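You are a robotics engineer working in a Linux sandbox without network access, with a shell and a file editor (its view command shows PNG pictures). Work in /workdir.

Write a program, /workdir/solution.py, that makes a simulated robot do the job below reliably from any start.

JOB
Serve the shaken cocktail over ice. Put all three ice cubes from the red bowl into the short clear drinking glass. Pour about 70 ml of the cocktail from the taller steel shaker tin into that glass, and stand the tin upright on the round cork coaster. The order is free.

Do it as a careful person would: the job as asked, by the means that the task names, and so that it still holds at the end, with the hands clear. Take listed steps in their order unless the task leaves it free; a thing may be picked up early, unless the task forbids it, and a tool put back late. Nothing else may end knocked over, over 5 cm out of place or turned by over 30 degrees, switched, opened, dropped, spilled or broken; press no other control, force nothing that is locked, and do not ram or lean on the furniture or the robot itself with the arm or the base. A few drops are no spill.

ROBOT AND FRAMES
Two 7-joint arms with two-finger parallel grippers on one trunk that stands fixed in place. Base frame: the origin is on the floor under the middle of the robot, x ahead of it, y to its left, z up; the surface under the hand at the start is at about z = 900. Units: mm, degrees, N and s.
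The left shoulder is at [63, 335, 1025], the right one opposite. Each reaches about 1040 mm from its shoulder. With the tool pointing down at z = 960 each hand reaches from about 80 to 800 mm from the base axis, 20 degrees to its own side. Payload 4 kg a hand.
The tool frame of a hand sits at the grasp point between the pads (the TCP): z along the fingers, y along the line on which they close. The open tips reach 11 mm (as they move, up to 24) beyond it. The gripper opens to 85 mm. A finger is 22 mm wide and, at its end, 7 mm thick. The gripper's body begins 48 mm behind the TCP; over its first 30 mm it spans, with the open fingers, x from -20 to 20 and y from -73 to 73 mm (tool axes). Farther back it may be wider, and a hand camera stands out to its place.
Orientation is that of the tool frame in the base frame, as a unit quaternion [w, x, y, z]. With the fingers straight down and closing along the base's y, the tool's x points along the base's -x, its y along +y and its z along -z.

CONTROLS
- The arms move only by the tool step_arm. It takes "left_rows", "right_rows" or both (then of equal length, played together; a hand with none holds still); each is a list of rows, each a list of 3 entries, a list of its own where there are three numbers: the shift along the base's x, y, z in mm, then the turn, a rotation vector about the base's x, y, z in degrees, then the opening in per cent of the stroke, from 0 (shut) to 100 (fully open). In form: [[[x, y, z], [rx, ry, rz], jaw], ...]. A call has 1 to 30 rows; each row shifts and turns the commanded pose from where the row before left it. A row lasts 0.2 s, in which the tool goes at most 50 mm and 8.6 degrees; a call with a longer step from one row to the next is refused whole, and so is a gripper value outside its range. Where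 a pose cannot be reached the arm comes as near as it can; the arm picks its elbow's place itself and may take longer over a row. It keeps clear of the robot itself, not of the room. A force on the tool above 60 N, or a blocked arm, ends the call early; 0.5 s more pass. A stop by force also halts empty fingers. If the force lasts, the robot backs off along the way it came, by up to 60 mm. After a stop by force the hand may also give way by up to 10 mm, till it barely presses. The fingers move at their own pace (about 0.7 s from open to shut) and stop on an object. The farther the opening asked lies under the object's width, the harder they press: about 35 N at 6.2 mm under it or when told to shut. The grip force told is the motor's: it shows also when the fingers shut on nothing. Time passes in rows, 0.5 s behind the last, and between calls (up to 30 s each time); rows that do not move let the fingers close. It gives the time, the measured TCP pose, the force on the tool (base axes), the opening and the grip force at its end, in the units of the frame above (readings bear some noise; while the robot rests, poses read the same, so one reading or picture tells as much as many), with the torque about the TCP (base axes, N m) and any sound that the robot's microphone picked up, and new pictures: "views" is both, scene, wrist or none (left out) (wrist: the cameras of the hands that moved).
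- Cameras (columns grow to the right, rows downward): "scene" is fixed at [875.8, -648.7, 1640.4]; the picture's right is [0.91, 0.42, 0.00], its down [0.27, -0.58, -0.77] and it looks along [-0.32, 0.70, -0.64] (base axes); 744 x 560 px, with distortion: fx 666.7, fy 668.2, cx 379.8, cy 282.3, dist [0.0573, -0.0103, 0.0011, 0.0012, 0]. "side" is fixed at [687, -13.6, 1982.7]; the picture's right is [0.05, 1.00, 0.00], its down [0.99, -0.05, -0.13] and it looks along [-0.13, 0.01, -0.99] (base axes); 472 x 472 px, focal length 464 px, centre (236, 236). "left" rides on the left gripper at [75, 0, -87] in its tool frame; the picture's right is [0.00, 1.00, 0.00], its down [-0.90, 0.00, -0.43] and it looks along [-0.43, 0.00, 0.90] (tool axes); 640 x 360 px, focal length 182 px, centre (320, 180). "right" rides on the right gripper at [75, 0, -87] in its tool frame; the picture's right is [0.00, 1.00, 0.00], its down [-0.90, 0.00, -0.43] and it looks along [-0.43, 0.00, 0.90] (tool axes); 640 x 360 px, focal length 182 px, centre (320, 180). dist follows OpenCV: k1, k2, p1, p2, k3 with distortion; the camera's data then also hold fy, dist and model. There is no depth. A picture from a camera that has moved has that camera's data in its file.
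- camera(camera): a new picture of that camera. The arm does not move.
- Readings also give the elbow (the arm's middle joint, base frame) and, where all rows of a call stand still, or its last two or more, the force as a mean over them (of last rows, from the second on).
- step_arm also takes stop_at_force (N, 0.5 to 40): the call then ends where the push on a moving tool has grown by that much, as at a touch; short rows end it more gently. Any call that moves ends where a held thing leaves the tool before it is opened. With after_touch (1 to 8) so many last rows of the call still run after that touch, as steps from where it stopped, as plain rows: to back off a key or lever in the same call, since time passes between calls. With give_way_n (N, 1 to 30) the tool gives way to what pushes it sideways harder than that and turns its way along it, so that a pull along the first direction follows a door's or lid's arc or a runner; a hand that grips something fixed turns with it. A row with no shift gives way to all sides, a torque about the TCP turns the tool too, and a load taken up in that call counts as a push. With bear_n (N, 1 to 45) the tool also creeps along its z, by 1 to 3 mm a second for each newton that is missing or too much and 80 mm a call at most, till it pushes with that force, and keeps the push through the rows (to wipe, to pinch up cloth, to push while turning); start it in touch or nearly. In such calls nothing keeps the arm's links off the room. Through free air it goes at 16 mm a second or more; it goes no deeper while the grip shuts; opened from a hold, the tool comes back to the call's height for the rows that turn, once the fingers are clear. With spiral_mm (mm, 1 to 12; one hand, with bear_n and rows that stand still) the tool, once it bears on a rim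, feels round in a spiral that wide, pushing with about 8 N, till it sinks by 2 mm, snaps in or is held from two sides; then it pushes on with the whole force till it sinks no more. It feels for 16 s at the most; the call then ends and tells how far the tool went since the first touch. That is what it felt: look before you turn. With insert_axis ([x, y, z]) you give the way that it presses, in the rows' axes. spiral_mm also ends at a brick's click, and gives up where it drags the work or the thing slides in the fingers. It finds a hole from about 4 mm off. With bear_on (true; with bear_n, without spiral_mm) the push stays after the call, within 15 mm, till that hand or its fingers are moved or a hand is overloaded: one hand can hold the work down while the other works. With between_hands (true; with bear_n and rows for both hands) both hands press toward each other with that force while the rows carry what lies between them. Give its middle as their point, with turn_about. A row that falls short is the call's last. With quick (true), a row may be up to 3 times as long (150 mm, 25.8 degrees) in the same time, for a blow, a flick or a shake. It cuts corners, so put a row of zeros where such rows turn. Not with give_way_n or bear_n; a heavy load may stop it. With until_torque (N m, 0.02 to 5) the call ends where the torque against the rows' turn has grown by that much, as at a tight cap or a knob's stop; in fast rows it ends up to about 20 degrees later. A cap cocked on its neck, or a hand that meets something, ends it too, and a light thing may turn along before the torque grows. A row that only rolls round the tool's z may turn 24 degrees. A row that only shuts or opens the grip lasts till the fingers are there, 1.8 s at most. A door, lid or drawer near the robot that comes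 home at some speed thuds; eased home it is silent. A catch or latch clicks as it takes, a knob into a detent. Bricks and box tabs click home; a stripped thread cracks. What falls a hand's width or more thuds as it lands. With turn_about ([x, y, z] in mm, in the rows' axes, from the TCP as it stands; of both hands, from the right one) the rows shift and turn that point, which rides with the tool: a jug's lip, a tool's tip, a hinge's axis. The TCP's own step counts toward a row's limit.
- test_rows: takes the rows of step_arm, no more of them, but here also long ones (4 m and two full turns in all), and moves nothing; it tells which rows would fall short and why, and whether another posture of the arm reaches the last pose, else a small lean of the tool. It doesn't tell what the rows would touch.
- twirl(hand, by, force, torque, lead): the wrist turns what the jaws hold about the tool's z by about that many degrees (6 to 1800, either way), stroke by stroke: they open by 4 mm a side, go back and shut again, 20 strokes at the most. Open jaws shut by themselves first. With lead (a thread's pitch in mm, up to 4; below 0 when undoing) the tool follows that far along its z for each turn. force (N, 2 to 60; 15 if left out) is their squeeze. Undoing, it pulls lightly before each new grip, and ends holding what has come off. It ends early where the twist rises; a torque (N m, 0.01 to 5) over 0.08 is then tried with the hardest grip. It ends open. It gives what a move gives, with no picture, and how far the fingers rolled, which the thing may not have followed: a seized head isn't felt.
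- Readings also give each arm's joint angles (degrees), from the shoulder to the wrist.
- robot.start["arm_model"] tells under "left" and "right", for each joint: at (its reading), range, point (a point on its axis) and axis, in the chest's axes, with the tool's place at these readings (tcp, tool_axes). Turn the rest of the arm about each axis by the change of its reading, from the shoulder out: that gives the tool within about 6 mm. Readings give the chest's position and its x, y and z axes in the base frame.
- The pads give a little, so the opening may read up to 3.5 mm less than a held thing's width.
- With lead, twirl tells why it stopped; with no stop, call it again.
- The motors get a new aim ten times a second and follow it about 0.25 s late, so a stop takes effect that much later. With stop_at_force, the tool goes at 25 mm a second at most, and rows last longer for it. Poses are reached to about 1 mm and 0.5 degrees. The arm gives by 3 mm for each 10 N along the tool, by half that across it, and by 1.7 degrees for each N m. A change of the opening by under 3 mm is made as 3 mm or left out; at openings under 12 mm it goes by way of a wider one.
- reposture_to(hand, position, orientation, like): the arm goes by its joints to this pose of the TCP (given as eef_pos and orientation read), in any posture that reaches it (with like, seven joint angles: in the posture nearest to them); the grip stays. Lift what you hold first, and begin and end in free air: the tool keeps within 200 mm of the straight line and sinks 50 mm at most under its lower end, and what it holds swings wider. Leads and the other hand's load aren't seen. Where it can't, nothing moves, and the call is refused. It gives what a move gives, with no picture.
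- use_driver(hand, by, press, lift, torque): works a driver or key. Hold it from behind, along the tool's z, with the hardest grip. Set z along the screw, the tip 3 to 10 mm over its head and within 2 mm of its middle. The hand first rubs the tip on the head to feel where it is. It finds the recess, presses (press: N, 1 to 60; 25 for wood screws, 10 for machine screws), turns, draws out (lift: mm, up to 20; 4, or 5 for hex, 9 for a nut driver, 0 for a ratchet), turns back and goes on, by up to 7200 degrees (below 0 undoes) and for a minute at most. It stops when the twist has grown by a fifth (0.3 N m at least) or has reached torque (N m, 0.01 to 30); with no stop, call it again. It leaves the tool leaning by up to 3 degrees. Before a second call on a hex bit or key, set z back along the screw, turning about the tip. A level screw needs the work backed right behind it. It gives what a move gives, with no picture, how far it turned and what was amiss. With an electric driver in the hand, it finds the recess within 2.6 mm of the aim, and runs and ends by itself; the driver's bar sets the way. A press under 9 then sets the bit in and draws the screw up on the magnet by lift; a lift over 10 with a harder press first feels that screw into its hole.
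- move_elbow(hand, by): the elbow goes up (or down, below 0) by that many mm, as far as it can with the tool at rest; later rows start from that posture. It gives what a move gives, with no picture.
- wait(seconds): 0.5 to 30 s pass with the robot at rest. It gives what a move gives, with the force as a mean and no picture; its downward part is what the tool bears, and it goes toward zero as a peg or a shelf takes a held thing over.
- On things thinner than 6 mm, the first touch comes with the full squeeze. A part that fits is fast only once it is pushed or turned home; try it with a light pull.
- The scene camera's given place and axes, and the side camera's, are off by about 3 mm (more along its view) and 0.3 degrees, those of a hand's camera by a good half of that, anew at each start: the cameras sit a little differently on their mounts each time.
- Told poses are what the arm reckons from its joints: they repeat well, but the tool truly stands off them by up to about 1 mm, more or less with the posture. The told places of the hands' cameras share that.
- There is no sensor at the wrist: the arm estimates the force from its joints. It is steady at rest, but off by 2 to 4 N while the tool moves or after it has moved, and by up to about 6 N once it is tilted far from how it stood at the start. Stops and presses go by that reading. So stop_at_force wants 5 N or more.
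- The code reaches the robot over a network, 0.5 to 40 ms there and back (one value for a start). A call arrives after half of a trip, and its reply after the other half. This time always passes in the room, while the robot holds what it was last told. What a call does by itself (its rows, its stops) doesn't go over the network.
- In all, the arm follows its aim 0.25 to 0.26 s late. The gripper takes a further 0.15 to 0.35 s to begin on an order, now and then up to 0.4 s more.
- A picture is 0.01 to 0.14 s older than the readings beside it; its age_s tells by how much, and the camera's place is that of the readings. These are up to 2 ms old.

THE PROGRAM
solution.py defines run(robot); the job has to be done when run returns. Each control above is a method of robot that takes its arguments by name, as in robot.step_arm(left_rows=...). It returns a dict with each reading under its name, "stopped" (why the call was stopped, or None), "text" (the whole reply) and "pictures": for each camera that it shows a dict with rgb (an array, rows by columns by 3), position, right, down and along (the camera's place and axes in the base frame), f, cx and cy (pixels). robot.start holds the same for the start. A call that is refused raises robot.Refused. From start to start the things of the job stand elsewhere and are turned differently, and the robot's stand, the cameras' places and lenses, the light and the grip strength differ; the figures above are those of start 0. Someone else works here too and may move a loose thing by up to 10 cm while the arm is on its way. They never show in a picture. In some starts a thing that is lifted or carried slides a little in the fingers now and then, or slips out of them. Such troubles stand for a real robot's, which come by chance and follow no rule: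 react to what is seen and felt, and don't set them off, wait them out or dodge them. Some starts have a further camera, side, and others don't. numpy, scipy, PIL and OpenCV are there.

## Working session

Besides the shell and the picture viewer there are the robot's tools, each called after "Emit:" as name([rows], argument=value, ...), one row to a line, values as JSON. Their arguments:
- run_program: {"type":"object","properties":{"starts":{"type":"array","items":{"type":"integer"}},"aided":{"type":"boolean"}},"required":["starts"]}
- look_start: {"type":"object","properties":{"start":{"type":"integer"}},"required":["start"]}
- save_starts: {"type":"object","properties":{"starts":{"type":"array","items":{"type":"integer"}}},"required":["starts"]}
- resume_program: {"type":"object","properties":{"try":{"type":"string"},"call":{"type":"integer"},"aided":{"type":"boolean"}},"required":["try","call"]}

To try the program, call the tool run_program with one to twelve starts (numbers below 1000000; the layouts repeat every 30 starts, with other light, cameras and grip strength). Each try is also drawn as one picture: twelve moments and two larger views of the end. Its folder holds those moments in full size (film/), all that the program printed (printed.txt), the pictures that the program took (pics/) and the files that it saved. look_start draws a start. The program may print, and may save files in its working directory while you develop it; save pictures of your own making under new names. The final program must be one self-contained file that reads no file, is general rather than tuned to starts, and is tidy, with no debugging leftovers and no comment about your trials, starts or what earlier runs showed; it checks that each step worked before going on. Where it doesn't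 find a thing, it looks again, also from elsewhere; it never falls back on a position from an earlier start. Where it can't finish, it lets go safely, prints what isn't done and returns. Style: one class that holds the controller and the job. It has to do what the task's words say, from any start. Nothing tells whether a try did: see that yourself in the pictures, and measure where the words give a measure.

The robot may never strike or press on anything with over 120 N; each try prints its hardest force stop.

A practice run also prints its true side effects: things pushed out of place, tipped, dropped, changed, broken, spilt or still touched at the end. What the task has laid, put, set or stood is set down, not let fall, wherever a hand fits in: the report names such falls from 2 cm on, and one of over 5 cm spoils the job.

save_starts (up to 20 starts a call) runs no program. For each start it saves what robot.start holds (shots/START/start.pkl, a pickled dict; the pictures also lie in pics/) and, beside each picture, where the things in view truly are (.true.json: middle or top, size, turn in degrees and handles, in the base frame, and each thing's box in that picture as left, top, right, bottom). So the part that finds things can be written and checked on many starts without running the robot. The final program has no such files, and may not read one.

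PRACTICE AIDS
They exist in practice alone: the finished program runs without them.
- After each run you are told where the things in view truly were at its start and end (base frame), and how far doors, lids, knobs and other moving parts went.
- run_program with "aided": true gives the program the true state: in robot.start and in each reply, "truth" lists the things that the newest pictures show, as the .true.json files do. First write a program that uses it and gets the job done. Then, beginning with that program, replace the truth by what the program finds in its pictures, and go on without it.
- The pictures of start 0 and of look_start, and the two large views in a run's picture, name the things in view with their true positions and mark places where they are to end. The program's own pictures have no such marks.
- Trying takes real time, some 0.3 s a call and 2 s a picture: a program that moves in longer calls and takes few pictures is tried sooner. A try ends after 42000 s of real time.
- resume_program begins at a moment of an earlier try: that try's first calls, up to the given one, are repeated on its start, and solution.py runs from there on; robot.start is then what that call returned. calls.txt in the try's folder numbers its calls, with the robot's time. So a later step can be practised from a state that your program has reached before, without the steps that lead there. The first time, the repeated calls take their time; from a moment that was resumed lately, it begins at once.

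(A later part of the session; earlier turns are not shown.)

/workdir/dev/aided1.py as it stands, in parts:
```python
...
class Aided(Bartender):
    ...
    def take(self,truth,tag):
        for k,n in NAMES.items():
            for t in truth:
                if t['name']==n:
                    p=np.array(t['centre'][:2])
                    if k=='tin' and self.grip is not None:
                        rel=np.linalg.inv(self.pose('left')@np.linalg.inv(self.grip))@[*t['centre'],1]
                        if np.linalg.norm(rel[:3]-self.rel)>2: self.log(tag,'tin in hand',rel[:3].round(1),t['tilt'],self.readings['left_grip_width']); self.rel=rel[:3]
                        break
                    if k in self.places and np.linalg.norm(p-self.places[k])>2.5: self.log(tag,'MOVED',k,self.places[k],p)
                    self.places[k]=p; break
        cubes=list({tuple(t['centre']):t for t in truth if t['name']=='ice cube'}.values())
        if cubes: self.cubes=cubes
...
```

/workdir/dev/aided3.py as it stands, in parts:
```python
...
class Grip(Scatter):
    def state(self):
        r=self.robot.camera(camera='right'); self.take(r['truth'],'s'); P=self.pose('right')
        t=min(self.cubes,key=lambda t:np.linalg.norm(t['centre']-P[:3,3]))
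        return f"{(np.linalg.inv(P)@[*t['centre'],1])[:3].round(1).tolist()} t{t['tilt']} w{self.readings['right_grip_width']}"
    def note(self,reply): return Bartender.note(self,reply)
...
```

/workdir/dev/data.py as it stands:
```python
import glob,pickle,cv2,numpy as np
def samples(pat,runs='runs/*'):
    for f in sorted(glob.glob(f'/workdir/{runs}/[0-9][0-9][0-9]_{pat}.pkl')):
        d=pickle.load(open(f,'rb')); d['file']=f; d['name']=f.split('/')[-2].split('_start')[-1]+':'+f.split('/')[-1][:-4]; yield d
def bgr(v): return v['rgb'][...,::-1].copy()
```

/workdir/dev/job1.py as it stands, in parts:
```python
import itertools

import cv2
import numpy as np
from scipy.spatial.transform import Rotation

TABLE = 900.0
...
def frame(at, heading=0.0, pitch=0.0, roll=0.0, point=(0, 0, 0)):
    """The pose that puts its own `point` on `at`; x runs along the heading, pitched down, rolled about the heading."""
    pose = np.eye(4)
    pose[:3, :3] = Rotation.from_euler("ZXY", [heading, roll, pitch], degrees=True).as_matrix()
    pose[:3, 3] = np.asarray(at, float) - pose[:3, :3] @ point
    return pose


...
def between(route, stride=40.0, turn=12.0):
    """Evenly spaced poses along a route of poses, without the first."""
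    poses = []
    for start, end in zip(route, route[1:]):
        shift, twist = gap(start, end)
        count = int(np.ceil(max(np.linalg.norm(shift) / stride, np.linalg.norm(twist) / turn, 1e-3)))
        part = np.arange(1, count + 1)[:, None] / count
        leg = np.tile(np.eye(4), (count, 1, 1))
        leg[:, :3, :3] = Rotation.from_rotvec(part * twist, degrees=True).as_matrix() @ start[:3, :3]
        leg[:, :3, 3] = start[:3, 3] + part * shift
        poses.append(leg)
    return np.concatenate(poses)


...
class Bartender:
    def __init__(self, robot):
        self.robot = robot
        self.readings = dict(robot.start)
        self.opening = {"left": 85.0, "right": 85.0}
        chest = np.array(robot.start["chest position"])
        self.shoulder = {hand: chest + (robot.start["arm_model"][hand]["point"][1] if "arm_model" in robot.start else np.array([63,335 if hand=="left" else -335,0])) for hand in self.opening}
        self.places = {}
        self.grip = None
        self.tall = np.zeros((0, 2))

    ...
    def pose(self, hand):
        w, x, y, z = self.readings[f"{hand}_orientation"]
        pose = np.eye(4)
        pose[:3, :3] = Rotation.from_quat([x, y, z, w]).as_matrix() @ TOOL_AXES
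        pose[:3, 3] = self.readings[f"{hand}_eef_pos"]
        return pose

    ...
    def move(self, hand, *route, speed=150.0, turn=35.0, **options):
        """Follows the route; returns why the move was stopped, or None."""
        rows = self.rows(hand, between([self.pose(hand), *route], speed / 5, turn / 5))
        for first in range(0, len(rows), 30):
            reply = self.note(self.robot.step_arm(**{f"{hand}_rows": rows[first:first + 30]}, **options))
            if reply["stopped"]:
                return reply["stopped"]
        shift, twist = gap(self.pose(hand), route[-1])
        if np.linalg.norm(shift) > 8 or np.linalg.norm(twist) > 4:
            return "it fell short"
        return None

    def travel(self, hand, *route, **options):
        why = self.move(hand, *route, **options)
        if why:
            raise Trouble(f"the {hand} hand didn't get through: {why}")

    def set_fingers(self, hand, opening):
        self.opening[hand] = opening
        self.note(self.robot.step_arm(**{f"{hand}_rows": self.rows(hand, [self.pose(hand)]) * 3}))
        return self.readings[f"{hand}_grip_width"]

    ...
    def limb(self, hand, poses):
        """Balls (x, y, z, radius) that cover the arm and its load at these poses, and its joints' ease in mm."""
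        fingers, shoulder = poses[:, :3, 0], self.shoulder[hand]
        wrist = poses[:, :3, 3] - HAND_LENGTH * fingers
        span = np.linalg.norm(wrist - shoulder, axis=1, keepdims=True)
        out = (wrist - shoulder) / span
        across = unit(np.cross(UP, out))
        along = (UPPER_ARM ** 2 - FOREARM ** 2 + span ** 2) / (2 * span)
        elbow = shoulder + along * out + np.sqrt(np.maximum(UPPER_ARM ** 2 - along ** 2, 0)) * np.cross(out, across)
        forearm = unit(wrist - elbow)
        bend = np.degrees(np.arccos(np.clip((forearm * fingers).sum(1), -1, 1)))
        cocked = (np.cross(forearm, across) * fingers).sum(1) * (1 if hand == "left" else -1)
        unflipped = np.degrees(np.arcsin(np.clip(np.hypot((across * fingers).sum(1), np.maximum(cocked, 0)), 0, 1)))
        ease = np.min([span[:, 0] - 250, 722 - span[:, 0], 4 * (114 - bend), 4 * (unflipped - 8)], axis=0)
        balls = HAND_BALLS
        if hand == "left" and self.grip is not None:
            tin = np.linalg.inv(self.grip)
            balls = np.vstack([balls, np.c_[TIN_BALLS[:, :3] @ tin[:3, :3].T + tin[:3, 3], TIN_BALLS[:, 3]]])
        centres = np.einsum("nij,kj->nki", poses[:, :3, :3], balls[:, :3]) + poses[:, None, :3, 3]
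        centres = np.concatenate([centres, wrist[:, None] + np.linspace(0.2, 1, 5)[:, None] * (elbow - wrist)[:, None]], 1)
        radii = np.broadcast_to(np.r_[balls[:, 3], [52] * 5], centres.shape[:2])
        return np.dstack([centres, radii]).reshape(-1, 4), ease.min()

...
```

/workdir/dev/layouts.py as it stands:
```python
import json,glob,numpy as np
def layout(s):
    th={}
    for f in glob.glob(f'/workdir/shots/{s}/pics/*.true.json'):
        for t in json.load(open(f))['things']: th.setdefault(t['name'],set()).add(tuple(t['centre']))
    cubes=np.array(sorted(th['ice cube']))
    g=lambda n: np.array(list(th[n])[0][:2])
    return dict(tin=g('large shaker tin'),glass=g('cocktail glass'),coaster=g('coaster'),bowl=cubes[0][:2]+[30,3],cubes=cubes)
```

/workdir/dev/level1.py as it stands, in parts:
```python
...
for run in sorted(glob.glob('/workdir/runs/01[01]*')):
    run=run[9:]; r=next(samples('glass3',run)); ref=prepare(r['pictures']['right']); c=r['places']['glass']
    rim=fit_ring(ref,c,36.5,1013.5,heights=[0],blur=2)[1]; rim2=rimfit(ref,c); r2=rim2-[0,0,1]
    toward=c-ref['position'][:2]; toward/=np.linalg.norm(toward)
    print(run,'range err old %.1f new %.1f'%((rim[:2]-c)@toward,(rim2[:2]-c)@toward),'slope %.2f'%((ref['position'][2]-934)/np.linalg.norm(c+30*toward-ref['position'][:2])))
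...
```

```bash
cd /workdir; cat > dev/main.py <<'EOF'
"""Serves the shaken cocktail over ice.

The left hand handles the tin. The right hand watches the pour with its camera and carries the ice.
Lengths are in mm and angles in degrees. A hand's pose is a 4 x 4 matrix whose x runs along the
fingers, y along their closing line and z toward the hand's camera.
"""
import itertools

import cv2
import numpy as np
from scipy.spatial.transform import Rotation

TABLE = 900.0
UP = np.array([0.0, 0.0, 1.0])
COUNTER = ((640, 0), (420, 640))  # middle and reach of the part that is searched

# The things of the job
PORTION, CUBES = 70.0, 3
TIN_HEIGHT, TIN_RADIUS, GRIP_HEIGHT = 178.0, 47.0, 100.0
GLASS_RIM, BOWL_RIM, BOWL_FLOOR, COASTER_TOP = TABLE + 115, TABLE + 97, TABLE + 4, TABLE + 6
CUBE_WIDTH, CUBE_HEIGHT = 31.0, 24.0
CARRY = GLASS_RIM + 35
SHAPES = {"tin": (30, 47, 184), "glass": (29, 38, 115), "bowl": (55, 93, 97)}  # foot radius, top radius, height
RINGS = {  # round edges: radius, height, weight
    "tin": ((46.7, 178, 1.0),),
    "glass": ((33.7, 114.5, 0.5), (38.6, 114.5, 0.5), (27.5, 5, 0.4)),
    "bowl": ((83.5, 96.5, 0.8), (92.5, 96.5, 0.8)),
    "coaster": ((50, 5, 1.0),),
}

# The robot; balls are x, y, z and radius
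TOOL_AXES = np.array([[0, 0, 1], [0, -1, 0], [1, 0, 0]], float)
UPPER_ARM, FOREARM, HAND_LENGTH = 420.0, 313.0, 310.0
DOWNWARD_REACH = 650.0
CAMERA = np.array([-87.0, 0.0, 75.0])
MAST = (-48, 0, 30, 2500)
OPEN_FINGER = np.array([(-3, 42, 0, 14), (-42, 60, 0, 15), (-63, 59, 0, 15), (-84, 57, 0, 15)], float)
SHUT_FINGER = np.array([(11, 0, 0, 13), (-27, 19, 0, 15), (-48, 33, 0, 15), (-68, 46, 0, 15)], float)
HAND_BALLS = np.array([(-85, 0, 0, 38), (-100, 0, -35, 24), (-95, 0, 72, 26), (-148, 0, 45, 32), (-120, 0, 0, 39), (-155, 0, 0, 42),
                       (-190, 0, 0, 44), (-230, 0, 0, 44), (-270, 0, 0, 44), (-310, 0, 0, 50)], float)
TIN_BALLS = np.array([(0, 0, 20, 36), (0, 0, 65, 40), (0, 0, 110, 45), (0, 0, 155, 52)], float)
POSTURES = {"left": [60, 0, -10, 106, -110, -87, 70], "right": [15, -15, 0, 105, -10, 50, 15]}
LOOKOUTS = {  # place, heading, pitch; the first is where the hand rests
    "left": (((400, 200, 1260), 20, 20), ((430, 120, 1230), 25, 20), ((540, 170, 1300), -10, 35), ((500, 230, 1350), -25, 40)),
    "right": (((450, -200, 1220), 25, 45), ((450, -200, 1220), 25, 45), ((640, -230, 1230), 50, 45), ((540, -330, 1260), 25, 55)),
}


# Geometry

def frame(at, heading=0.0, pitch=0.0, roll=0.0, point=(0, 0, 0)):
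    """The pose that puts its own `point` on `at`; x runs along the heading, pitched down, rolled about the heading."""
    pose = np.eye(4)
    pose[:3, :3] = Rotation.from_euler("ZXY", [heading, roll, pitch], degrees=True).as_matrix()
    pose[:3, 3] = np.asarray(at, float) - pose[:3, :3] @ point
    return pose


def carried(pose, points):
    return np.asarray(points) @ pose[:3, :3].T + pose[:3, 3]


def moved(pose, shift):
    pose = pose.copy()
    pose[:3, 3] += shift
    return pose


def raised(pose, height):
    return moved(pose, max(height - pose[2, 3], 0) * UP)


def ahead(heading):
    return np.array([np.cos(np.radians(heading)), np.sin(np.radians(heading)), 0.0])


def unit(vectors):
    return vectors / np.linalg.norm(vectors, axis=-1, keepdims=True)


def apart(points, place):
    """Distance on the counter's plane."""
    return np.linalg.norm(np.asarray(points)[..., :2] - place[:2], axis=-1)


def gap(start, end):
    """Shift and rotation vector from one pose to another."""
    return end[:3, 3] - start[:3, 3], Rotation.from_matrix(end[:3, :3] @ start[:3, :3].T).as_rotvec(degrees=True)


def between(route, stride=40.0, turn=12.0):
    """Evenly spaced poses along a route of poses, without the first."""
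    poses = []
    for start, end in zip(route, route[1:]):
        shift, twist = gap(start, end)
        count = int(np.ceil(max(np.linalg.norm(shift) / stride, np.linalg.norm(twist) / turn, 1e-3)))
        part = np.arange(1, count + 1)[:, None] / count
        leg = np.tile(np.eye(4), (count, 1, 1))
        leg[:, :3, :3] = Rotation.from_rotvec(part * twist, degrees=True).as_matrix() @ start[:3, :3]
        leg[:, :3, 3] = start[:3, 3] + part * shift
        poses.append(leg)
    return np.concatenate(poses)


def grid(middle, reach, step, z=TABLE):
    xs, ys = (m + step * np.arange(-int(r / step), int(r / step) + 1) for m, r in zip(middle, np.broadcast_to(reach, 2)))
    return np.stack(np.broadcast_arrays(xs[:, None], ys[None], float(z)), -1)


def outline(name):
    """Points round the foot and the top of a thing, in its own frame."""
    foot, top, height = SHAPES[name]
    return np.array([radius * ahead(angle) + z * UP for radius, z in ((foot, 0), (top, height)) for angle in range(0, 360, 15)])


def claw(opening):
    """Points in the hand's frame: where the finger ends sweep as they shut, and the outside of links and camera."""
    reach, side = np.interp(opening, [32, 46, 66, 85], [12.3, 10.8, 6.8, 0]), opening / 2
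    ends = list(itertools.product((23, 11), np.linspace(CUBE_WIDTH / 2, side + 7, 4), (-11, 0, 11)))
    corners = np.array([(reach + 6, side + 7, 11), (reach - 26, side + 12, 11), (reach - 40, side + 32, 14), (1.15 * reach - 87, 68, 14), (-100, 60, 20)])
    links = [(x, y, way * z) for x, y, z in np.linspace(corners[:-1], corners[1:], 5).reshape(-1, 3) for way in (1, -1)]
    camera = [(x, y, z) for x, z in ((-74, 88), (-84, 58), (-100, 98)) for y in (0, 22)]
    return [np.vstack([points, np.multiply(points, (1, -1, 1))]) for points in (ends, links + camera)]


def bowl_radius(z):
    """The bowl's inner radius at a height."""
    return 46 + 38 * np.sqrt(1 - np.clip((BOWL_RIM - z) / (BOWL_RIM - BOWL_FLOOR), 0, 1) ** 2)


def glass_radius(depth):
    """The glass's inner radius at a depth under its rim."""
    return 28 + 0.068 * (106 - depth)


def glass_volume(depth):
    """Millilitres in the glass when the drink stands this far under the rim."""
    low, high = glass_radius(106), glass_radius(depth)
    return np.pi * np.maximum(106 - depth, 0) * (low * low + low * high + high * high) / 3000


# Pictures

def prepare(picture):
    """A view: the picture with its tones, its edges and a mask of what is not hidden.

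    An edge is a complex number, its strength from 0 to 1 and twice the angle of its normal.
    """
    view = dict(picture)
    light = cv2.GaussianBlur(np.log(view["rgb"].astype(np.float32) + 12), (0, 0), 0.6)
    red, green, blue = light.transpose(2, 0, 1)
    view["tones"] = tones = np.dstack([light.mean(2), 2 * (red - blue), 3 * green - 1.5 * (red + blue)])
    slope = (cv2.Scharr(tones, cv2.CV_32F, 1, 0) + 1j * cv2.Scharr(tones, cv2.CV_32F, 0, 1)) / 32
    power = (np.abs(slope) ** 2).sum(2)
    edges = (slope ** 2).sum(2) / (power + max(0.02 ** 2, 2.5 ** 2 * np.median(power)))
    view["edges"] = np.dstack([edges.real, edges.imag]).astype(np.float32)
    view["clear"] = np.ones(power.shape, np.float32)
    return view


def project(view, points):
    """Pixel places of points, and whether they lie in the picture."""
    rays = (points - view["position"]) @ np.array([view["right"], view["down"], view["along"]]).T
    depth = np.maximum(rays[..., 2], 1.0)
    x, y = rays[..., 0] / depth, rays[..., 1] / depth
    inside = (rays[..., 2] > 20) & (x * x + y * y < 6)
    if "dist" in view:
        k1, k2, p1, p2, k3 = view["dist"]
        r2 = np.minimum(x * x + y * y, 1.5)
        bulge = 1 + r2 * (k1 + r2 * (k2 + r2 * k3))
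        x, y = x * bulge + 2 * p1 * x * y + p2 * (r2 + 2 * x * x), y * bulge + p1 * (r2 + 2 * y * y) + 2 * p2 * x * y
    u, v = view["f"] * x + view["cx"] - 0.5, view.get("fy", view["f"]) * y + view["cy"] - 0.5
    rows, columns = view["clear"].shape
    return u.astype(np.float32), v.astype(np.float32), inside & (u > 1) & (u < columns - 2) & (v > 1) & (v < rows - 2)


def sample(view, image, points):
    """An image's values at a grid of points, and how clearly the view shows these points."""
    u, v, inside = project(view, points)
    return cv2.remap(image, u, v, cv2.INTER_LINEAR), inside * cv2.remap(view["clear"], u, v, cv2.INTER_LINEAR)


def hide(view, points):
    """Leaves the part of a view that a known body covers out of all searches."""
    u, v, _ = project(view, points)
    hull = cv2.convexHull(np.clip(np.c_[u, v], -3000, 3000).round().astype(np.int32))
    cv2.fillConvexPoly(view["clear"], hull, 0)
    cv2.polylines(view["clear"], [hull], True, 0, 4)
    return view


def edges_on(view, plane):
    """The view's edges laid on a level plane, and how clearly it shows the plane."""
    u, v, _ = project(view, plane)
    edges, seen = sample(view, view["edges"], plane)
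    edges = edges @ np.array([1, 1j], np.complex64)
    half = np.sqrt(edges)
    normal = sum(way * (half.real * du + half.imag * dv) for way, du, dv in zip((1, 1j), np.gradient(u), np.gradient(v)))
    return seen * np.abs(edges) * normal ** 2 / (np.abs(normal) ** 2 + 1e-12), seen


def spots(reach, step):
    steps = np.arange(-int(reach / step) - 1, int(reach / step) + 2)
    return step * (steps[:, None] + 1j * steps + 1e-6)


def match(image, kernel):
    parts = (np.real, np.imag) if np.iscomplexobj(kernel) else (np.real,)
    return sum(cv2.filter2D(part(image).astype(np.float32), -1, part(kernel).astype(np.float32), borderType=cv2.BORDER_CONSTANT) for part in parts)


def disc_mean(image, seen, inner, outer, step):
    """The mean of what is seen of an image between two radii round each place."""
    radius = np.abs(spots(outer, step))
    disc = (radius >= inner) & (radius <= outer)
    return match(image * seen, disc) / np.maximum(match(seen, disc), 0.08 * disc.sum())


def ring_score(view, plane, radius, blur):
    step = plane[1, 0, 0] - plane[0, 0, 0]
    around = spots(radius + 2.5 * blur, step)
    band = np.exp(-0.5 * ((np.abs(around) - radius) / blur) ** 2)
    edges, seen = edges_on(view, plane)
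    return match(edges, band * unit(around[..., None])[..., 0] ** 2) / np.maximum(match(seen, band), 0.7 * band.sum())


def wood(view):
    """The pixels that have about the counter's colour, in shade or glare."""
    hsv = cv2.cvtColor(cv2.GaussianBlur(view["rgb"].astype(np.float32) / 255, (0, 0), 1.0), cv2.COLOR_RGB2HSV)
    colours, seen = sample(view, hsv, grid((700, 0), (250, 350), 10))
    colours = colours[(seen > 0) & (colours[..., 1] > 0.2) & (colours[..., 2] > 0.25)]
    if len(colours) < 20:
        return np.zeros_like(view["clear"])
    usual_hue, usual_tint, usual_value = np.median(colours, 0)
    hue, tint, value = hsv.transpose(2, 0, 1)
    glare = np.clip((value - 0.85) / 0.1, 0, 1)
    return ((hue > usual_hue - 10) & (hue < usual_hue + 22 + 12 * glare) & (tint > (0.5 - 0.3 * glare) * usual_tint)
            & (value > 0.3 * usual_value)).astype(np.float32)


def cork_score(view, plane):
    """Cork is speckled evenly, and is no darker than the counter round it."""
    step, edges = plane[1, 0, 0] - plane[0, 0, 0], view["edges"]
    speckle = cv2.GaussianBlur(np.linalg.norm(edges, axis=2), (0, 0), 2) - np.linalg.norm(cv2.GaussianBlur(edges, (0, 0), 2), axis=2)
    speckle, seen = sample(view, np.sqrt(np.maximum(wood(view) * speckle, 0)), plane)
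    light = sample(view, view["tones"][..., 0], plane)[0]
    mean, square, lit = (disc_mean(image, seen, 0, 43, step) for image in (speckle, speckle ** 2, light))
    beside, lit_beside = (disc_mean(image, seen, 58, 72, step) for image in (speckle, light))
    return mean - np.sqrt(np.maximum(square - mean ** 2, 0)) - 0.7 * beside + np.minimum(lit - lit_beside, 0.05)


def evidence(view, name, plane):
    """How much each place of a plane looks like the foot of this thing."""
    blur = 0.8 + 0.5 * (plane[1, 0, 0] - plane[0, 0, 0])
    score = np.maximum(sum(weight * ring_score(view, plane + height * UP, radius, blur) for radius, height, weight in RINGS[name]), 0)
    if name == "coaster":
        return 2 * np.sqrt(score * np.maximum(cork_score(view, plane + 6 * UP), 0))
    return score


def peak(scores, plane):
    return scores.max(), plane[np.unravel_index(scores.argmax(), scores.shape)][:2]


def find(views, name):
    """The place on which views from all round agree, or None where no place stands out."""
    plane, total = grid(*COUNTER, 2.0), 0
    for view in views:
        scores = evidence(view, name, plane)
        slack = 11 if view["f"] > 300 else 5  # the fixed cameras' places are known less well
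        total = total + 0.7 * cv2.dilate(scores, cv2.getStructuringElement(cv2.MORPH_ELLIPSE, (slack, slack))) + 0.3 * scores
    best, place = peak(total, plane)
    return place if best > 1.25 * total[apart(plane, place) > 40].max() else None


def sight(views, name, near, foot=TABLE):
    """Where close views show a thing that was last at `near`, or None."""
    plane = grid(near, 225 if name == "bowl" else 195, 1.0, foot)
    scores = np.mean([evidence(view, name, plane) for view in views], 0)
    distance = apart(plane, near)
    best, place = peak((scores + 0.1 * (distance < 14)) * (distance < 125), plane)
    return place if best > 0.45 else None


def bareness(view, plane):
    """How much of the air above each place, at a tall bottle's height, lets the counter show through."""
    counter = wood(view)
    shown, seen = np.array([sample(view, counter, plane + height * UP) for height in range(90, 211, 20)]).transpose(1, 0, 2, 3)
    return np.where(seen.mean(0) > 0.7, (shown * seen).sum(0) / np.maximum(seen.sum(0), 1), np.nan)


def clutter(views, plane):
    """The places that look busy, or unlike the counter, from nearly all sides."""
    busy = []
    for view in views:
        image = cv2.GaussianBlur(np.maximum(np.linalg.norm(view["edges"], axis=2) ** 2, 1 - wood(view)), (0, 0), 1.5)
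        values, seen = sample(view, image, plane + 35 * UP)
        busy.append(np.where(seen > 0, cv2.GaussianBlur(values, (0, 0), 2), 1))
    return np.percentile(busy, 25, axis=0)


def tin_slip(view, tin):
    """How the held tin's rim differs from where the pose `tin` has it, as a pose in the tin's frame, or None."""
    angles, best = np.linspace(0, 2 * np.pi, 49), np.zeros(4)
    x, y, z = 46.7 * np.cos(angles), 46.7 * np.sin(angles), TIN_HEIGHT - GRIP_HEIGHT
    for blur, spans in ((6, ((12, 1.5), (3, 1.5), (20, 1), (14, 2))), (2, ((2, 0.5), (1.5, 0.5), (2, 0.25), (2, 0.5)))):
        tries = best + np.array(list(itertools.product(*(np.arange(-span, span + 1e-6, step) for span, step in spans))))
        forward, aside, up, pitch = tries.T[..., None]
        cos, sin = np.cos(np.radians(pitch)), np.sin(np.radians(pitch))
        rims = carried(tin, np.stack([forward + x * cos + z * sin, aside + y, GRIP_HEIGHT + up - x * sin + z * cos], -1))
        u, v, inside = project(view, rims)
        edges = cv2.remap(cv2.GaussianBlur(view["edges"], (0, 0), blur), u, v, cv2.INTER_LINEAR) @ np.array([1, 1j])
        along = np.diff(u) + 1j * np.diff(v)
        scores = -(inside[:, 1:] * edges[:, 1:] * np.conj(along / (np.abs(along) + 1e-6)) ** 2).real.mean(1)
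        best = tries[scores.argmax()]
    if scores.max() < 0.25:
        return None
    return frame((best[0], 0, GRIP_HEIGHT + best[2]), pitch=best[3], point=(0, 0, GRIP_HEIGHT))


def glass_rim(view, near):
    plane = grid(near, 52, 0.5, GLASS_RIM - 0.5)
    scores = sum(ring_score(view, plane, radius, 1.2) for radius, _, _ in RINGS["glass"][:2])
    return peak(scores * (apart(plane, near) < 9), plane)[1]


def drink_level(view, place, most):
    """Millilitres in the glass, up to `most`, from where its far wall turns yellow; 0 where it doesn't."""
    depths, band = np.arange(50, 110, 0.5), 8
    angles = np.arctan2(*(place - view["position"][:2])[::-1]) + np.radians(np.linspace(-55, 55, 45))
    radii = glass_radius(depths)[:, None]
    wall = np.stack(np.broadcast_arrays(place[0] + radii * np.cos(angles), place[1] + radii * np.sin(angles), GLASS_RIM - 1.5 - depths[:, None]), -1)
    tones = sample(view, view["tones"], wall)[0]
    yellow = tones[..., 2] / np.maximum(tones[..., 1], 0.5)
    lines = np.arange(band, len(depths) - band + 1)
    steps = np.array([np.median(yellow[line:line + band].mean(0) - yellow[line - band:line].mean(0)) for line in lines])
    volumes = glass_volume(depths[lines] - 0.25)
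    steps[volumes > most] = 0
    return volumes[steps.argmax()] if steps.max() > 0.06 else 0.0


def find_cubes(views, middle, reach, count, floor):
    """The likeliest cubes (x, y, yaw, score) round a place; a cube's top is a blank patch with four straight edges."""
    plane = grid(middle, reach + 26, 1.0, floor + 21)
    edges = [edges_on(view, plane)[0] for view in views]
    lines, busy = np.mean(edges, 0), np.mean(np.abs(edges), 0)
    yaws, scores, sizes = np.arange(0, 180, 7.5), [], (13.5, 12.25)
    for yaw in yaws:
        sides = []
        for side in range(4):
            way = np.exp(1j * np.radians(yaw + 90 * side))
            around, out, along = spots(22, 1.0) / way, sizes[side % 2], sizes[1 - side % 2]
            band = np.exp(-0.5 * (around.real - out) ** 2) * np.clip(along - 1.5 - np.abs(around.imag), 0, 1)
            sides.append(match(lines, band / band.sum() * way ** 2))
        patch = np.maximum(np.abs(around.real), np.abs(around.imag)) < 8
        scores.append(0.75 * np.mean(sides, 0) + 0.25 * np.min(sides, 0) - 0.5 * match(busy, patch / patch.sum()))
    scores, yaws, cubes = np.where(apart(plane, middle) < reach, np.max(scores, 0), -1), yaws[np.argmax(scores, 0)], []
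    for _ in range(count):
        score, place = peak(scores, plane)
        cubes.append(np.array([*place, yaws.flat[scores.argmax()], score]))
        scores[apart(plane, place) < 22] = -1
    return cubes


def novelty(befores, views, plane):
    """How strongly several cameras agree that something of a cube's size has come to lie at each place."""
    step, changes = plane[1, 0, 0] - plane[0, 0, 0], []
    for before, view in zip(befores, views):
        change = np.linalg.norm(cv2.GaussianBlur(view["tones"] - before["tones"], (0, 0), 0.8), axis=2)
        texture = np.linalg.norm(before["tones"] - cv2.GaussianBlur(before["tones"], (0, 0), 2), axis=2)
        change, seen = sample(view, change / (np.median(change) + 0.4 * cv2.GaussianBlur(texture, (0, 0), 2)), plane)
        blob = disc_mean(np.minimum(change, 8), seen, 0, 16, step) - disc_mean(np.minimum(change, 8), seen, 34, 50, step)
        changes.append(np.sqrt(np.maximum(blob, 0)))
    return np.sum(changes, 0) - 0.7 * np.max(changes, 0)


class Bartender:
    def __init__(self, robot):
        self.robot = robot
        self.readings = dict(robot.start)
        self.opening = {"left": 85.0, "right": 85.0}
        self.shoulder = {hand: np.add(robot.start["chest position"], robot.start["arm_model"][hand]["point"][1]) for hand in self.opening}
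        self.places = {}
        self.counter = grid(*COUNTER, 5.0)
        self.bare = np.full(self.counter.shape[:2], np.nan)
        self.tall = np.zeros((0, 2))
        self.low = np.zeros((0, 4))
        self.tin_foot = TABLE
        self.spare_place = None
        self.grip = None  # the left hand's pose in the frame of the tin that it holds
        self.poured, self.served, self.on_coaster = 0.0, 0, False

    # The job

    def work(self):
        try:
            self.survey()
            self.repeat(self.take_tin, "take the tin")
            self.repeat(self.pour, "pour")
            if self.coaster_is_in_the_way():
                self.stand_tin(self.spare_place, TABLE)
                self.rest("left")
                self.serve_ice()
                self.repeat(self.put_on_coaster, "stand the tin on the coaster")
            else:
                self.repeat(self.put_on_coaster, "stand the tin on the coaster")
                self.serve_ice()
        except (RuntimeError, self.robot.Refused) as trouble:
            print(f"Stopped: {trouble}")
            self.let_go()
        if abs(self.poured - PORTION) > 10:
            print(f"Not done: the glass holds about {self.poured:.0f} ml instead of {PORTION:.0f}")
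        if self.served < CUBES:
            print(f"Not done: only {self.served} of {CUBES} ice cubes were put into the glass")
        if not self.on_coaster:
            print("Not done: the tin isn't on the coaster")

    @staticmethod
    def repeat(step, purpose):
        if not any(step() for _ in range(7)):
            raise RuntimeError(f"couldn't {purpose}")

    def let_go(self):
        """Stands a held tin back on the counter and takes both hands clear."""
        steps = [lambda: self.rest("right"), lambda: self.rest("left")]
        if self.grip is not None:
            steps.insert(1, lambda: self.stand_tin(self.spare_place, TABLE))
        if self.holds_cube():
            steps.insert(0, self.return_cube)
        for step in steps:
            try:
                step()
            except (RuntimeError, self.robot.Refused) as trouble:
                print(f"While letting go: {trouble}")

    # Looking

    def look(self, *cameras):
        present = [camera for camera in cameras if camera in self.robot.start["pictures"]]
        return [prepare(self.robot.camera(camera=camera)["pictures"][camera]) for camera in present]

    def survey(self):
        views = [prepare(picture) for picture in self.robot.start["pictures"].values()]
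        for hand in ("right", "left"):
            self.reposture(hand, frame(*LOOKOUTS[hand][1]))
        views += self.look("left", "right")
        for name in RINGS:
            place = find(views, name)
            if place is None:
                self.search(name)
            else:
                self.places[name] = place
        self.map_tall_things(views)

    def search(self, name):
        """Looks for a thing anew, from one lookout after another."""
        views = []
        for hand in ("right", "left"):
            self.rest(hand)
        for turn, lookouts in enumerate(list(zip(LOOKOUTS["left"], LOOKOUTS["right"]))[1:]):
            hands = ("left", "right") if self.grip is None else ("right",)
            for hand in hands:
                self.move(hand, frame(*lookouts[hand == "right"]))
            views += self.look(*hands, *(() if turn else ("scene", "side")))
            place = find(views, name)
            if place is not None:
                self.places[name] = place
                return
        raise RuntimeError(f"the {name} wasn't found")

    def confirm(self, name, views):
        """Updates a thing's place from close views; tells whether it is still where it was."""
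        was = self.places[name]
        place = sight(views, name, was, self.tin_foot if name == "tin" else TABLE)
        self.unseen = place is None
        if place is not None:
            self.places[name] = place
        return place is not None and apart(place, was) < 7

    def start_over(self, name, *routes):
        """Backs the hands off a thing that has moved, and searches for it if it is out of sight."""
        for hand, *route in routes:
            self.travel(hand, *route)
        if self.unseen:
            self.search(name)
        return False

    def map_tall_things(self, views):
        """Tall things stand where no view so far has seen the counter through the air."""
        for view in views:
            self.bare = np.fmax(self.bare, bareness(view, self.counter))
        tall = (self.bare < 0.6) & (self.counter[..., 0] > 400)
        for name, (_, radius, _) in SHAPES.items():
            self.bare[apart(self.counter, self.places[name]) < radius + 25] = 1
        tall = cv2.morphologyEx((tall & (self.bare < 0.6)).astype(np.uint8), cv2.MORPH_OPEN, np.ones((3, 3), np.uint8))
        border = tall > cv2.erode(tall, np.ones((3, 3), np.uint8))
        border &= np.min([apart(self.counter, place) for place in self.places.values()], 0) < 450
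        self.tall = self.counter[border][::3, :2]

    # Moving

    def note(self, reply):
        self.readings.update(reply)
        return reply

    def pose(self, hand):
        w, x, y, z = self.readings[f"{hand}_orientation"]
        pose = np.eye(4)
        pose[:3, :3] = Rotation.from_quat([x, y, z, w]).as_matrix() @ TOOL_AXES
        pose[:3, 3] = self.readings[f"{hand}_eef_pos"]
        return pose

    def rows(self, hand, poses):
        jaw = min(100.0, self.opening[hand] / 0.85)
        return [[part.tolist() for part in gap(*pair)] + [jaw] for pair in zip([self.pose(hand), *poses], poses)]

    def move(self, hand, *route, speed=150.0, turn=35.0, **options):
        """Follows the route; returns why it didn't get to its end, or None."""
        rows = self.rows(hand, between([self.pose(hand), *route], speed / 5, turn / 5))
        for first in range(0, len(rows), 30):
            reply = self.note(self.robot.step_arm(**{f"{hand}_rows": rows[first:first + 30]}, **options))
            if reply["stopped"]:
                return reply["stopped"]
        shift, twist = gap(self.pose(hand), route[-1])
        return "it fell short" if np.linalg.norm(shift) > 8 or np.linalg.norm(twist) > 4 else None

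    def travel(self, hand, *route, **options):
        why = self.move(hand, *route, **options)
        if why:
            raise RuntimeError(f"the {hand} hand didn't get through: {why}")

    def set_fingers(self, hand, opening, press=0.0):
        """Gives the width that the fingers reach, while the hand presses so many mm down."""
        self.opening[hand] = opening
        pose = moved(self.pose(hand), -press * UP)
        self.note(self.robot.step_arm(**{f"{hand}_rows": self.rows(hand, [pose] * 3)}))
        return self.readings[f"{hand}_grip_width"]

    def wait(self, seconds):
        self.note(self.robot.wait(seconds=seconds))

    def reposture(self, hand, pose):
        x, y, z, w = Rotation.from_matrix(pose[:3, :3] @ TOOL_AXES).as_quat()
        self.note(self.robot.reposture_to(hand=hand, position=pose[:3, 3].tolist(), orientation=[w, x, y, z], like=POSTURES[hand]))

    def rest(self, hand):
        self.move(hand, raised(self.pose(hand), 1230 if hand == "left" else 1130))
        self.travel(hand, frame(*LOOKOUTS[hand][0]))

    # Choosing routes

    def limb(self, hand, poses):
        """Balls that cover the arm and its load at these poses, and how far its joints are from their limits, in mm."""
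        fingers, shoulder = poses[:, :3, 0], self.shoulder[hand]
        wrist = poses[:, :3, 3] - HAND_LENGTH * fingers
        span = np.linalg.norm(wrist - shoulder, axis=1, keepdims=True)
        out = (wrist - shoulder) / span
        across = unit(np.cross(UP, out))
        along = (UPPER_ARM ** 2 - FOREARM ** 2 + span ** 2) / (2 * span)
        elbow = shoulder + along * out + np.sqrt(np.maximum(UPPER_ARM ** 2 - along ** 2, 0)) * np.cross(out, across)
        forearm = unit(wrist - elbow)
        bend = np.degrees(np.arccos(np.clip((forearm * fingers).sum(1), -1, 1)))
        cocked = (np.cross(forearm, across) * fingers).sum(1) * (1 if hand == "left" else -1)
        unflipped = np.degrees(np.arcsin(np.clip(np.hypot((across * fingers).sum(1), np.maximum(cocked, 0)), 0, 1)))
        ease = np.min([span[:, 0] - 250, 722 - span[:, 0], 4 * (114 - bend), 4 * (unflipped - 8)])
        spread = 1.0 if hand == "left" else max(self.opening[hand], CUBE_WIDTH) / 85
        finger = SHUT_FINGER + spread * (OPEN_FINGER - SHUT_FINGER)
        balls = np.vstack([HAND_BALLS, finger, finger * (1, -1, 1, 1)])
        if hand == "left" and self.grip is not None:
            balls = np.vstack([balls, np.c_[carried(np.linalg.inv(self.grip), TIN_BALLS[:, :3]), TIN_BALLS[:, 3]]])
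        centres = np.einsum("nij,kj->nki", poses[:, :3, :3], balls[:, :3]) + poses[:, None, :3, 3]
        centres = np.concatenate([centres, wrist[:, None] + np.linspace(0.2, 1, 5)[:, None] * (elbow - wrist)[:, None]], 1)
        radii = np.broadcast_to(np.r_[balls[:, 3], [52] * 5], centres.shape[:2])
        return np.dstack([centres, radii]).reshape(-1, 4), ease

    def swept(self, hand, *route):
        return self.limb(hand, between([self.pose(hand), *(route or [self.pose(hand)])], 80, 25))[0]

    def leeway(self, hand, route, posts, others):
        """The room in mm that a route leaves to the joints' limits, to each post, to tall things and to other balls."""
        balls, ease = self.limb(hand, between(route))
        count = len(posts) + 1
        posts = np.array([MAST, *posts, *((x, y, 10, TABLE + 340) for x, y in self.tall)])
        beside = np.linalg.norm(balls[:, None, :2] - posts[:, :2], axis=2) - posts[:, 2]
        above = balls[:, None, 2] - posts[:, 3]
        clear = np.hypot(np.maximum(beside, 0), np.maximum(above, 0)) + np.minimum(np.maximum(beside, above), 0)
        clear = (clear - balls[:, 3:]).min(0)
        rooms = [ease + 20, *clear[:count], clear[count:].min(initial=500)]
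        if len(others):
            rooms.append((cdist(balls[:, :3], others[:, :3]) - others[:, 3] - balls[:, 3:]).min())
        return np.array(rooms)

    def rank(self, hand, options, avoid, others=(), start=None):
        """Sorts (route, merit, label) options by their merit and the room that they leave, the best first."""
        posts = [(*self.places[name], SHAPES[name][1], TABLE + SHAPES[name][2]) for name in avoid]
        start = self.pose(hand) if start is None else start
        ranked = []
        for route, merit, label in options:
            rooms = self.leeway(hand, [start, *route], posts, others)
            ranked.append(Choice(merit - 30 * np.exp(-np.maximum(rooms, -200) / 15).sum(), rooms.min(), route, label))
        return sorted(ranked, key=lambda choice: -choice.score)

    # Taking the tin

    def grasp_route(self, heading):
        """The open fingers pass the tin low, where it is narrow, and then rise."""
        grasp = frame([*self.places["tin"], self.tin_foot], heading) @ TIN_GRIP
        return [moved(grasp, up * UP - back * ahead(heading)) for back, up in ((55, 130), (55, 60), (50, -22), (14, -22), (0, 0))]

    def take_tin(self):
        options = ((self.grasp_route(heading), -0.05 * abs(heading - 35), heading) for heading in range(-60, 95, 5))
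        heading = self.rank("left", options, ["glass", "bowl"])[0].label
        above = self.grasp_route(heading)[0]
        for stage in range(2):
            self.travel("left", self.grasp_route(heading)[stage])
            views = self.look("left")
            if not self.confirm("tin", views):
                return self.start_over("tin", ("left", above))
        route = self.grasp_route(heading)
        self.travel("left", *route[1:3])
        stopped = self.move("left", *route[3:], speed=60)
        slip = None
        if not stopped and 74 < self.set_fingers("left", 0) < 84:
            slip = tin_slip(self.look("left")[0], self.pose("left") @ np.linalg.inv(TIN_GRIP))
        if slip is None:
            self.set_fingers("left", 85)
            self.travel("left", *route[3::-1], speed=80)
            return False
        self.grip, self.on_coaster = np.linalg.inv(slip) @ TIN_GRIP, False
        if self.spare_place is None:
            self.spare_place = self.places["tin"]
        self.travel("left", moved(route[-1], (CARRY - self.tin_foot) * UP), speed=100)
        self.check_grip()
        return True

    def tin_pose(self):
        return self.pose("left") @ np.linalg.inv(self.grip)

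    def check_grip(self):
        """Follows the tin where it has slid in the fingers."""
        if self.readings["left_grip_width"] < 50:
            self.grip = None
            raise RuntimeError("the tin slipped out of the fingers")
        slip = tin_slip(self.look("left")[0], self.tin_pose())
        if slip is not None:
            self.grip = np.linalg.inv(slip) @ self.grip

    # Pouring

    def pour_pose(self, heading, tilt):
        lift = np.interp(tilt, [0, 45, 66, 78], [CARRY + TIN_HEIGHT - GLASS_RIM, 55, 19, 13])
        short = np.interp(tilt, [0, 45, 66], [30, 25, 18])
        lip = np.array([*self.places["glass"], GLASS_RIM + lift]) + short * ahead(heading + 90)
        return frame(lip, heading, roll=tilt, point=(0, -TIN_RADIUS, TIN_HEIGHT)) @ self.grip

    def gauge_options(self):
        """Poses from which the right hand's camera sees the glass's rim and, as level as may be, its far wall."""
        glass = self.places["glass"]
        for heading, pitch, back, height in itertools.product(range(0, 125, 10), (25, 35, 45, 55), (95, 125), (1022, 1055)):
            watch = frame(np.array([*glass, height]) - back * ahead(heading), heading, pitch)
            eye = carried(watch, CAMERA)
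            level, rim = np.array([*glass, TABLE + 34]) - eye, np.array([*glass, GLASS_RIM]) + 38 * ahead(heading) - eye
            if np.degrees(np.arctan2(-rim[2], np.hypot(*rim[:2]))) > pitch - 14:
                yield [raised(watch, 1150), watch], 6000 * np.hypot(*level[:2]) / (level @ level), (heading, pitch, back, height)

    def plan_pour(self):
        pours = (([self.pour_pose(heading, tilt) for tilt in (0, 45, 66, 86)], -0.05 * abs(heading), heading) for heading in range(-60, 95, 5))
        plans = [(pour, self.rank("right", self.gauge_options(), ["bowl", "glass"], self.swept("left", *pour.route))[0])
                 for pour in self.rank("left", pours, ["bowl"])[:5]]
        return max(plans, key=lambda plan: plan[0].score + plan[1].score)

    def pour(self):
        pour, watch = self.plan_pour()
        heading, away = pour.label, ("right", watch.route[0])
        for pose in watch.route:
            self.travel("right", pose)
            views = self.look("right")
            self.map_tall_things(views)
            if not self.confirm("glass", views):
                return self.start_over("glass", away)
        upright = self.pour_pose(heading, 0)
        self.travel("left", upright, speed=120, turn=25)
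        try:
            self.travel("left", self.pour_pose(heading, 45), speed=80, turn=20)
            self.check_grip()
            done = self.confirm("glass", self.look("right")) and self.fill(heading)
        finally:
            self.move("left", raised(self.pose("left"), self.pour_pose(heading, 45)[2, 3]) if False else self.pour_pose(heading, 45), upright, speed=100, turn=25)
        if not done:
            return self.start_over("glass", away)
        self.travel(*away)
        return True

    def fill(self, heading):
        """Tilts the tin bit by bit till the glass holds its portion; ends early if the glass has moved."""
        self.travel("left", self.pour_pose(heading, 62), speed=40, turn=10)
        view, = self.look("right")
        if not self.confirm("glass", [view]):
            return False
        rim, tilt, width = glass_rim(view, self.places["glass"]), 68.0, self.readings["left_grip_width"]
        while tilt < 96 and self.poured < PORTION - 4:
            self.travel("left", self.pour_pose(heading, tilt), speed=30, turn=4)
            self.wait(2.0)
            self.poured = drink_level(self.look("right")[0], rim, self.poured + 75) or self.poured
            if self.poured >= PORTION - 4:  # the stream makes waves: stop it and read the calm level
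                self.travel("left", self.pour_pose(heading, tilt - 8), speed=40, turn=15)
                self.wait(2.0)
                self.poured = drink_level(self.look("right")[0], rim, self.poured + 30) or self.poured
            if abs(self.readings["left_grip_width"] - width) > 0.6:
                width = self.readings["left_grip_width"]
                self.check_grip()
            tilt += np.clip((PORTION - self.poured) / 26, 0.3, 2.0)
        self.travel("left", self.pour_pose(heading, 66), speed=40, turn=15)
        return True

    # Standing the tin down

    def stand_route(self, place, foot, heading):
        down, back = frame([*place, foot], heading) @ self.grip, -ahead(heading)
        return [moved(down, (CARRY - foot) * UP), down, moved(down, 25 * back + 8 * UP), moved(down, 45 * back + 50 * UP), moved(down, 55 * back + 150 * UP)]

    def plan_stand(self, place, foot):
        away = unit(place - self.places["glass"])
        options = ((self.stand_route(place + aside * away, foot, heading), -0.03 * abs(heading - 10) - 0.4 * aside, (heading, aside * away))
                   for heading, aside in itertools.product(range(-60, 95, 5), (0, 10)))
        return self.rank("left", options, ["glass", "bowl"])[0]

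    def stand_tin(self, place, foot):
        plan = self.plan_stand(place, foot)
        heading, aside = plan.label
        self.travel("left", plan.route[0], speed=120, turn=25)
        self.check_grip()
        self.set_down(place + aside, foot, heading)

    def set_down(self, place, foot, heading):
        """Lowers the tin till it stands, lets go and backs off."""
        _, down, *leave = self.stand_route(place, foot, heading)
        self.travel("left", moved(down, 14 * UP), speed=60)
        if not self.move("left", moved(down, -14 * UP), speed=10, stop_at_force=6):
            raise RuntimeError("the tin met nothing to stand on")
        sunk = gap(down, self.pose("left"))[0][2]
        self.set_fingers("left", 85)
        self.grip, self.places["tin"], self.tin_foot = None, place, foot
        self.travel("left", *(moved(pose, sunk * UP) for pose in leave), speed=60)

    def overlook_options(self, place, blockers):
        """Poses from which the right hand's camera sees a place past the blocking balls."""
        poses = [frame(np.array([*place, height]) - back * ahead(heading), heading, pitch)
                 for heading, pitch, back, height in itertools.product(range(0, 125, 15), (25, 40, 55), (150, 230, 310, 400), (1130, 1200, 1280))
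                 if np.degrees(np.arctan2(height + 100 - TABLE, back + 30)) > pitch - 5]
        for pose in [*poses, frame(*LOOKOUTS["right"][0])]:
            ray = np.linspace(carried(pose, CAMERA), [*place, TABLE], 20)[:13]
            view_room = (cdist(ray, blockers[:, :3]) - blockers[:, 3]).min()
            yield [pose], -0.04 * np.linalg.norm(ray[0] - [*place, TABLE]) + 0.3 * min(view_room - 25, 0), None

    def coaster_view(self):
        tin = self.tin_pose() if self.grip is not None else frame([*self.places["tin"], self.tin_foot])
        return [hide(view, carried(tin, outline("tin"))) for view in self.look("right")]

    def put_on_coaster(self):
        if self.grip is None:
            self.repeat(self.take_tin, "take the tin")
        plan = self.plan_stand(self.places["coaster"], COASTER_TOP)
        (heading, aside), above = plan.label, plan.route[0]
        options = self.overlook_options(self.places["coaster"], self.limb("left", plan.route[1][None])[0])
        self.travel("right", *self.rank("right", options, ["bowl", "glass"], self.swept("left", *plan.route))[0].route)
        self.travel("left", above, speed=120, turn=25)
        self.check_grip()
        if not self.confirm("coaster", self.coaster_view()):
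            return self.start_over("coaster")
        place = self.places["coaster"]
        above, down = self.stand_route(place + aside, COASTER_TOP, heading)[:2]
        self.travel("left", above, moved(down, 35 * UP), speed=80)
        self.check_grip()
        if not self.confirm("coaster", self.coaster_view()) and (self.unseen or apart(self.places["coaster"], place) > 10):
            return self.start_over("coaster", ("left", above))
        self.set_down(place + aside, COASTER_TOP, heading)
        self.confirm("coaster", self.coaster_view())
        self.confirm("tin", self.look("left"))
        self.on_coaster = not self.unseen and apart(self.places["tin"], self.places["coaster"]) < 22
        self.rest("left")
        return self.on_coaster or self.start_over("tin")

    # The ice

    def drop_route(self, heading, pitch):
        """Poses to see the glass from, to hover over it, and to let go with the fingertips just inside its mouth."""
        depth, shift = np.interp(pitch, [30, 50, 70], [2, 7, 14]), np.interp(pitch, [30, 70], [8, 0])
        release = frame(np.array([*self.places["glass"], GLASS_RIM - depth]) + shift * ahead(heading), heading, pitch, point=(22, 0, 0))
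        return [moved(release, 60 * UP - 65 * ahead(heading)), moved(release, 45 * UP), release]

    def plan_drop(self):
        opening, self.opening["right"] = self.opening["right"], 40
        options = ((self.drop_route(heading, pitch), 0.15 * pitch - 0.03 * abs(heading - 30), (heading, pitch))
                   for heading, pitch in itertools.product(range(-30, 100, 10), range(30, 95, 5)))
        plan = max((self.rank("right", [option], ["tin"], start=option[0][0])[0] for option in options), key=lambda choice: choice.score)
        self.opening["right"] = opening
        return plan

    def coaster_is_in_the_way(self):
        """Whether a tin on the coaster would leave the hand too little room to put ice into the glass."""
        self.places["tin"] = self.places["coaster"]
        room = self.plan_drop().room
        self.places["tin"] = self.spare_place
        return room < 20 and self.plan_drop().room > room

    def overview(self):
        self.rest("right")
        self.set_fingers("right", 85)
        self.reposture("right", frame(*LOOKOUTS["right"][0]))
        return self.look("scene", "side", "left", "right")

    def serve_ice(self):
        before, lost, misses = self.overview(), False, []
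        self.map_low_things(before)
        for _ in range(16):
            cubes = self.stray_cube(before, misses) if lost else []
            lost = bool(cubes)
            cubes = cubes or self.cubes_in_bowl()
            if not cubes:
                lost = True
            elif not self.pick_cube(cubes, misses):
                self.move("right", raised(self.pose("right"), CARRY))
            elif self.deliver_cube():
                self.served, lost = self.served + 1, False
            else:
                lost = True
            if self.served == CUBES:
                break
        self.rest("right")

    def map_low_things(self, views):
        busy = (clutter(views, self.counter) > 0.2) & (apart(self.counter, self.places["bowl"]) > 110)
        spots_taken = self.counter[::2, ::2][busy[::2, ::2]]
        self.low = np.array([(x, y, z, 8) for x, y, _ in spots_taken for z in (TABLE + 20, TABLE + 50)]).reshape(-1, 4)

    def peek(self, place, bearings):
        """Views of a place on the counter from several sides."""
        views = []
        for bearing in bearings:
            options = []
            for heading, pitch, (away, height) in itertools.product(range(-45, 91, 45), (90, 70, 50, 30), ((95, 1120), (110, 1170), (130, 1260))):
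                eye = np.array([*place, height]) + away * ahead(bearing)
                pose = frame(eye, heading, pitch, point=CAMERA)
                forward, _, up = unit(np.array([*place, TABLE + CUBE_HEIGHT]) - eye) @ pose[:3, :3]
                if -28 < np.degrees(np.arctan2(up, forward)) < 8:
                    options.append(([pose], -0.25 * (height - 1120) - 0.1 * abs(pitch - 90) - 0.05 * abs(heading), None))
            choice = self.rank("right", options, SHAPES)[0]
            if choice.room > 10:
                self.move("right", *choice.route)
                views += self.look("right")
        return views

    def cubes_in_bowl(self):
        self.opening["right"] = 85
        for _ in range(3):
            views = self.peek(self.places["bowl"], (90, 180, -90))
            self.unseen = not views
            if views and self.confirm("bowl", views):
                cubes = find_cubes(views, self.places["bowl"], 46, CUBES - self.served, BOWL_FLOOR)
                return [cube for cube in cubes if cube[3] > 0.08]
            self.start_over("bowl")
        return []

    def stray_cube(self, before, misses):
        """A cube that has fallen on the counter, if the overview has changed by one."""
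        views = self.overview()
        for view, name in itertools.product(views, SHAPES):
            hide(view, outline(name) + [*self.places[name], TABLE])
        plane = grid(*COUNTER, 3.0, TABLE + 12)
        scores = novelty(before, views, plane) * (apart(plane, self.places["bowl"]) > 80)
        for miss in misses:
            scores[apart(plane, miss) < 25] *= 0.8
        score, place = peak(scores, plane)
        if score < 1.3:
            return []
        views = self.peek(place, (90, 180, -90, 0))
        return find_cubes(views, place, 12, 1, TABLE) if views else [np.array([*place, 0, 0])]

    def pick_options(self, cube, cubes, misses):
        """Ways to grip a cube, better where they leave room to the bowl and to the other cubes."""
        in_bowl = apart(cube, self.places["bowl"]) < 70
        floor = BOWL_FLOOR if in_bowl else TABLE
        headings = [heading for heading in cube[2] % 90 + np.arange(-180, 181, 90) if -80 < heading < 135]
        manners = itertools.product((90, 78, 102), (0, -6, 6, -12, 12), (0, -4, 4)) if in_bowl else ((pitch, 0, 0) for pitch in (90, 72, 56, 44, 35))
        for heading, (pitch, aside, slide) in itertools.product(headings, list(manners)):
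            opening = 44 + 2 * abs(aside) if in_bowl else 62
            lean = abs(np.cos(np.radians(pitch)))
            tips = np.array([*cube[:2], floor + 11 * lean]) + (slide + 10 * np.cos(np.radians(pitch))) * ahead(heading) + aside * ahead(heading + 90)
            pose = frame(tips, heading, pitch, point=(23, 0, 0))
            ends, outside = (carried(pose, points) for points in claw(opening))
            rooms = [np.maximum(bowl_radius(outside[:, 2]) - apart(outside, self.places["bowl"]), outside[:, 2] - BOWL_RIM).min()] if in_bowl else []
            for other in cubes:
                if other is not cube:
                    offset = (ends[:, :2] - other[:2]) @ [1, 1j] * np.exp(-1j * np.radians(other[2]))
                    rooms.append(np.maximum(np.abs(offset.real), np.abs(offset.imag)).min() - CUBE_WIDTH / 2)
            failed = sum(apart(miss, cube) < 10 and abs(miss[2] - heading) < 20 for miss in misses)
            merit = (-20 * np.exp(-np.maximum(rooms, -15) / 3).sum() - 0.6 * abs(aside) - 0.8 * abs(slide) - 0.04 * abs(heading - 20)
                     - 60 * (pitch != 90) - 0.3 * abs(pitch - 90) - 25 * failed + 100 * min(cube[3], 0.15))
            near = moved(pose, 32 * UP if in_bowl else -45 * pose[:3, 0])
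            above = frame([*near[:2, 3], CARRY], heading, pitch if in_bowl else pitch - 15)
            yield [above, near, pose], merit, (cube, heading, pitch, opening, in_bowl)

    def low_things_near(self, place):
        """Balls for the bowl and the low things round a place on the counter."""
        bowl = [(*(self.places["bowl"] + bowl_radius(z) * ahead(angle)[:2]), z, 8) for z in np.linspace(TABLE + 10, BOWL_RIM - 8, 5) for angle in range(0, 360, 12)]
        return np.vstack([bowl, self.low[apart(self.low, place) < 330]])

    def pick_cube(self, cubes, misses):
        """Lifts a cube. Its sides taper, so it holds only in upright fingers that reach right down to its foot."""
        options = sorted((option for cube in cubes for option in self.pick_options(cube, cubes, misses)), key=lambda option: -option[1])
        in_bowl = options[0][2][4]
        self.opening["right"] = 62
        others = () if in_bowl else self.low_things_near(cubes[0])
        choice = self.rank("right", options[:30], ["glass", "tin"], others)[0]
        (above, near, down), (cube, heading, pitch, opening, _) = choice.route, choice.label
        misses.append(np.array([*cube[:2], heading]))
        self.opening["right"] = opening
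        if choice.room < -10 or self.move("right", raised(above, self.pose("right")[2, 3]) if in_bowl else above, above):
            return False
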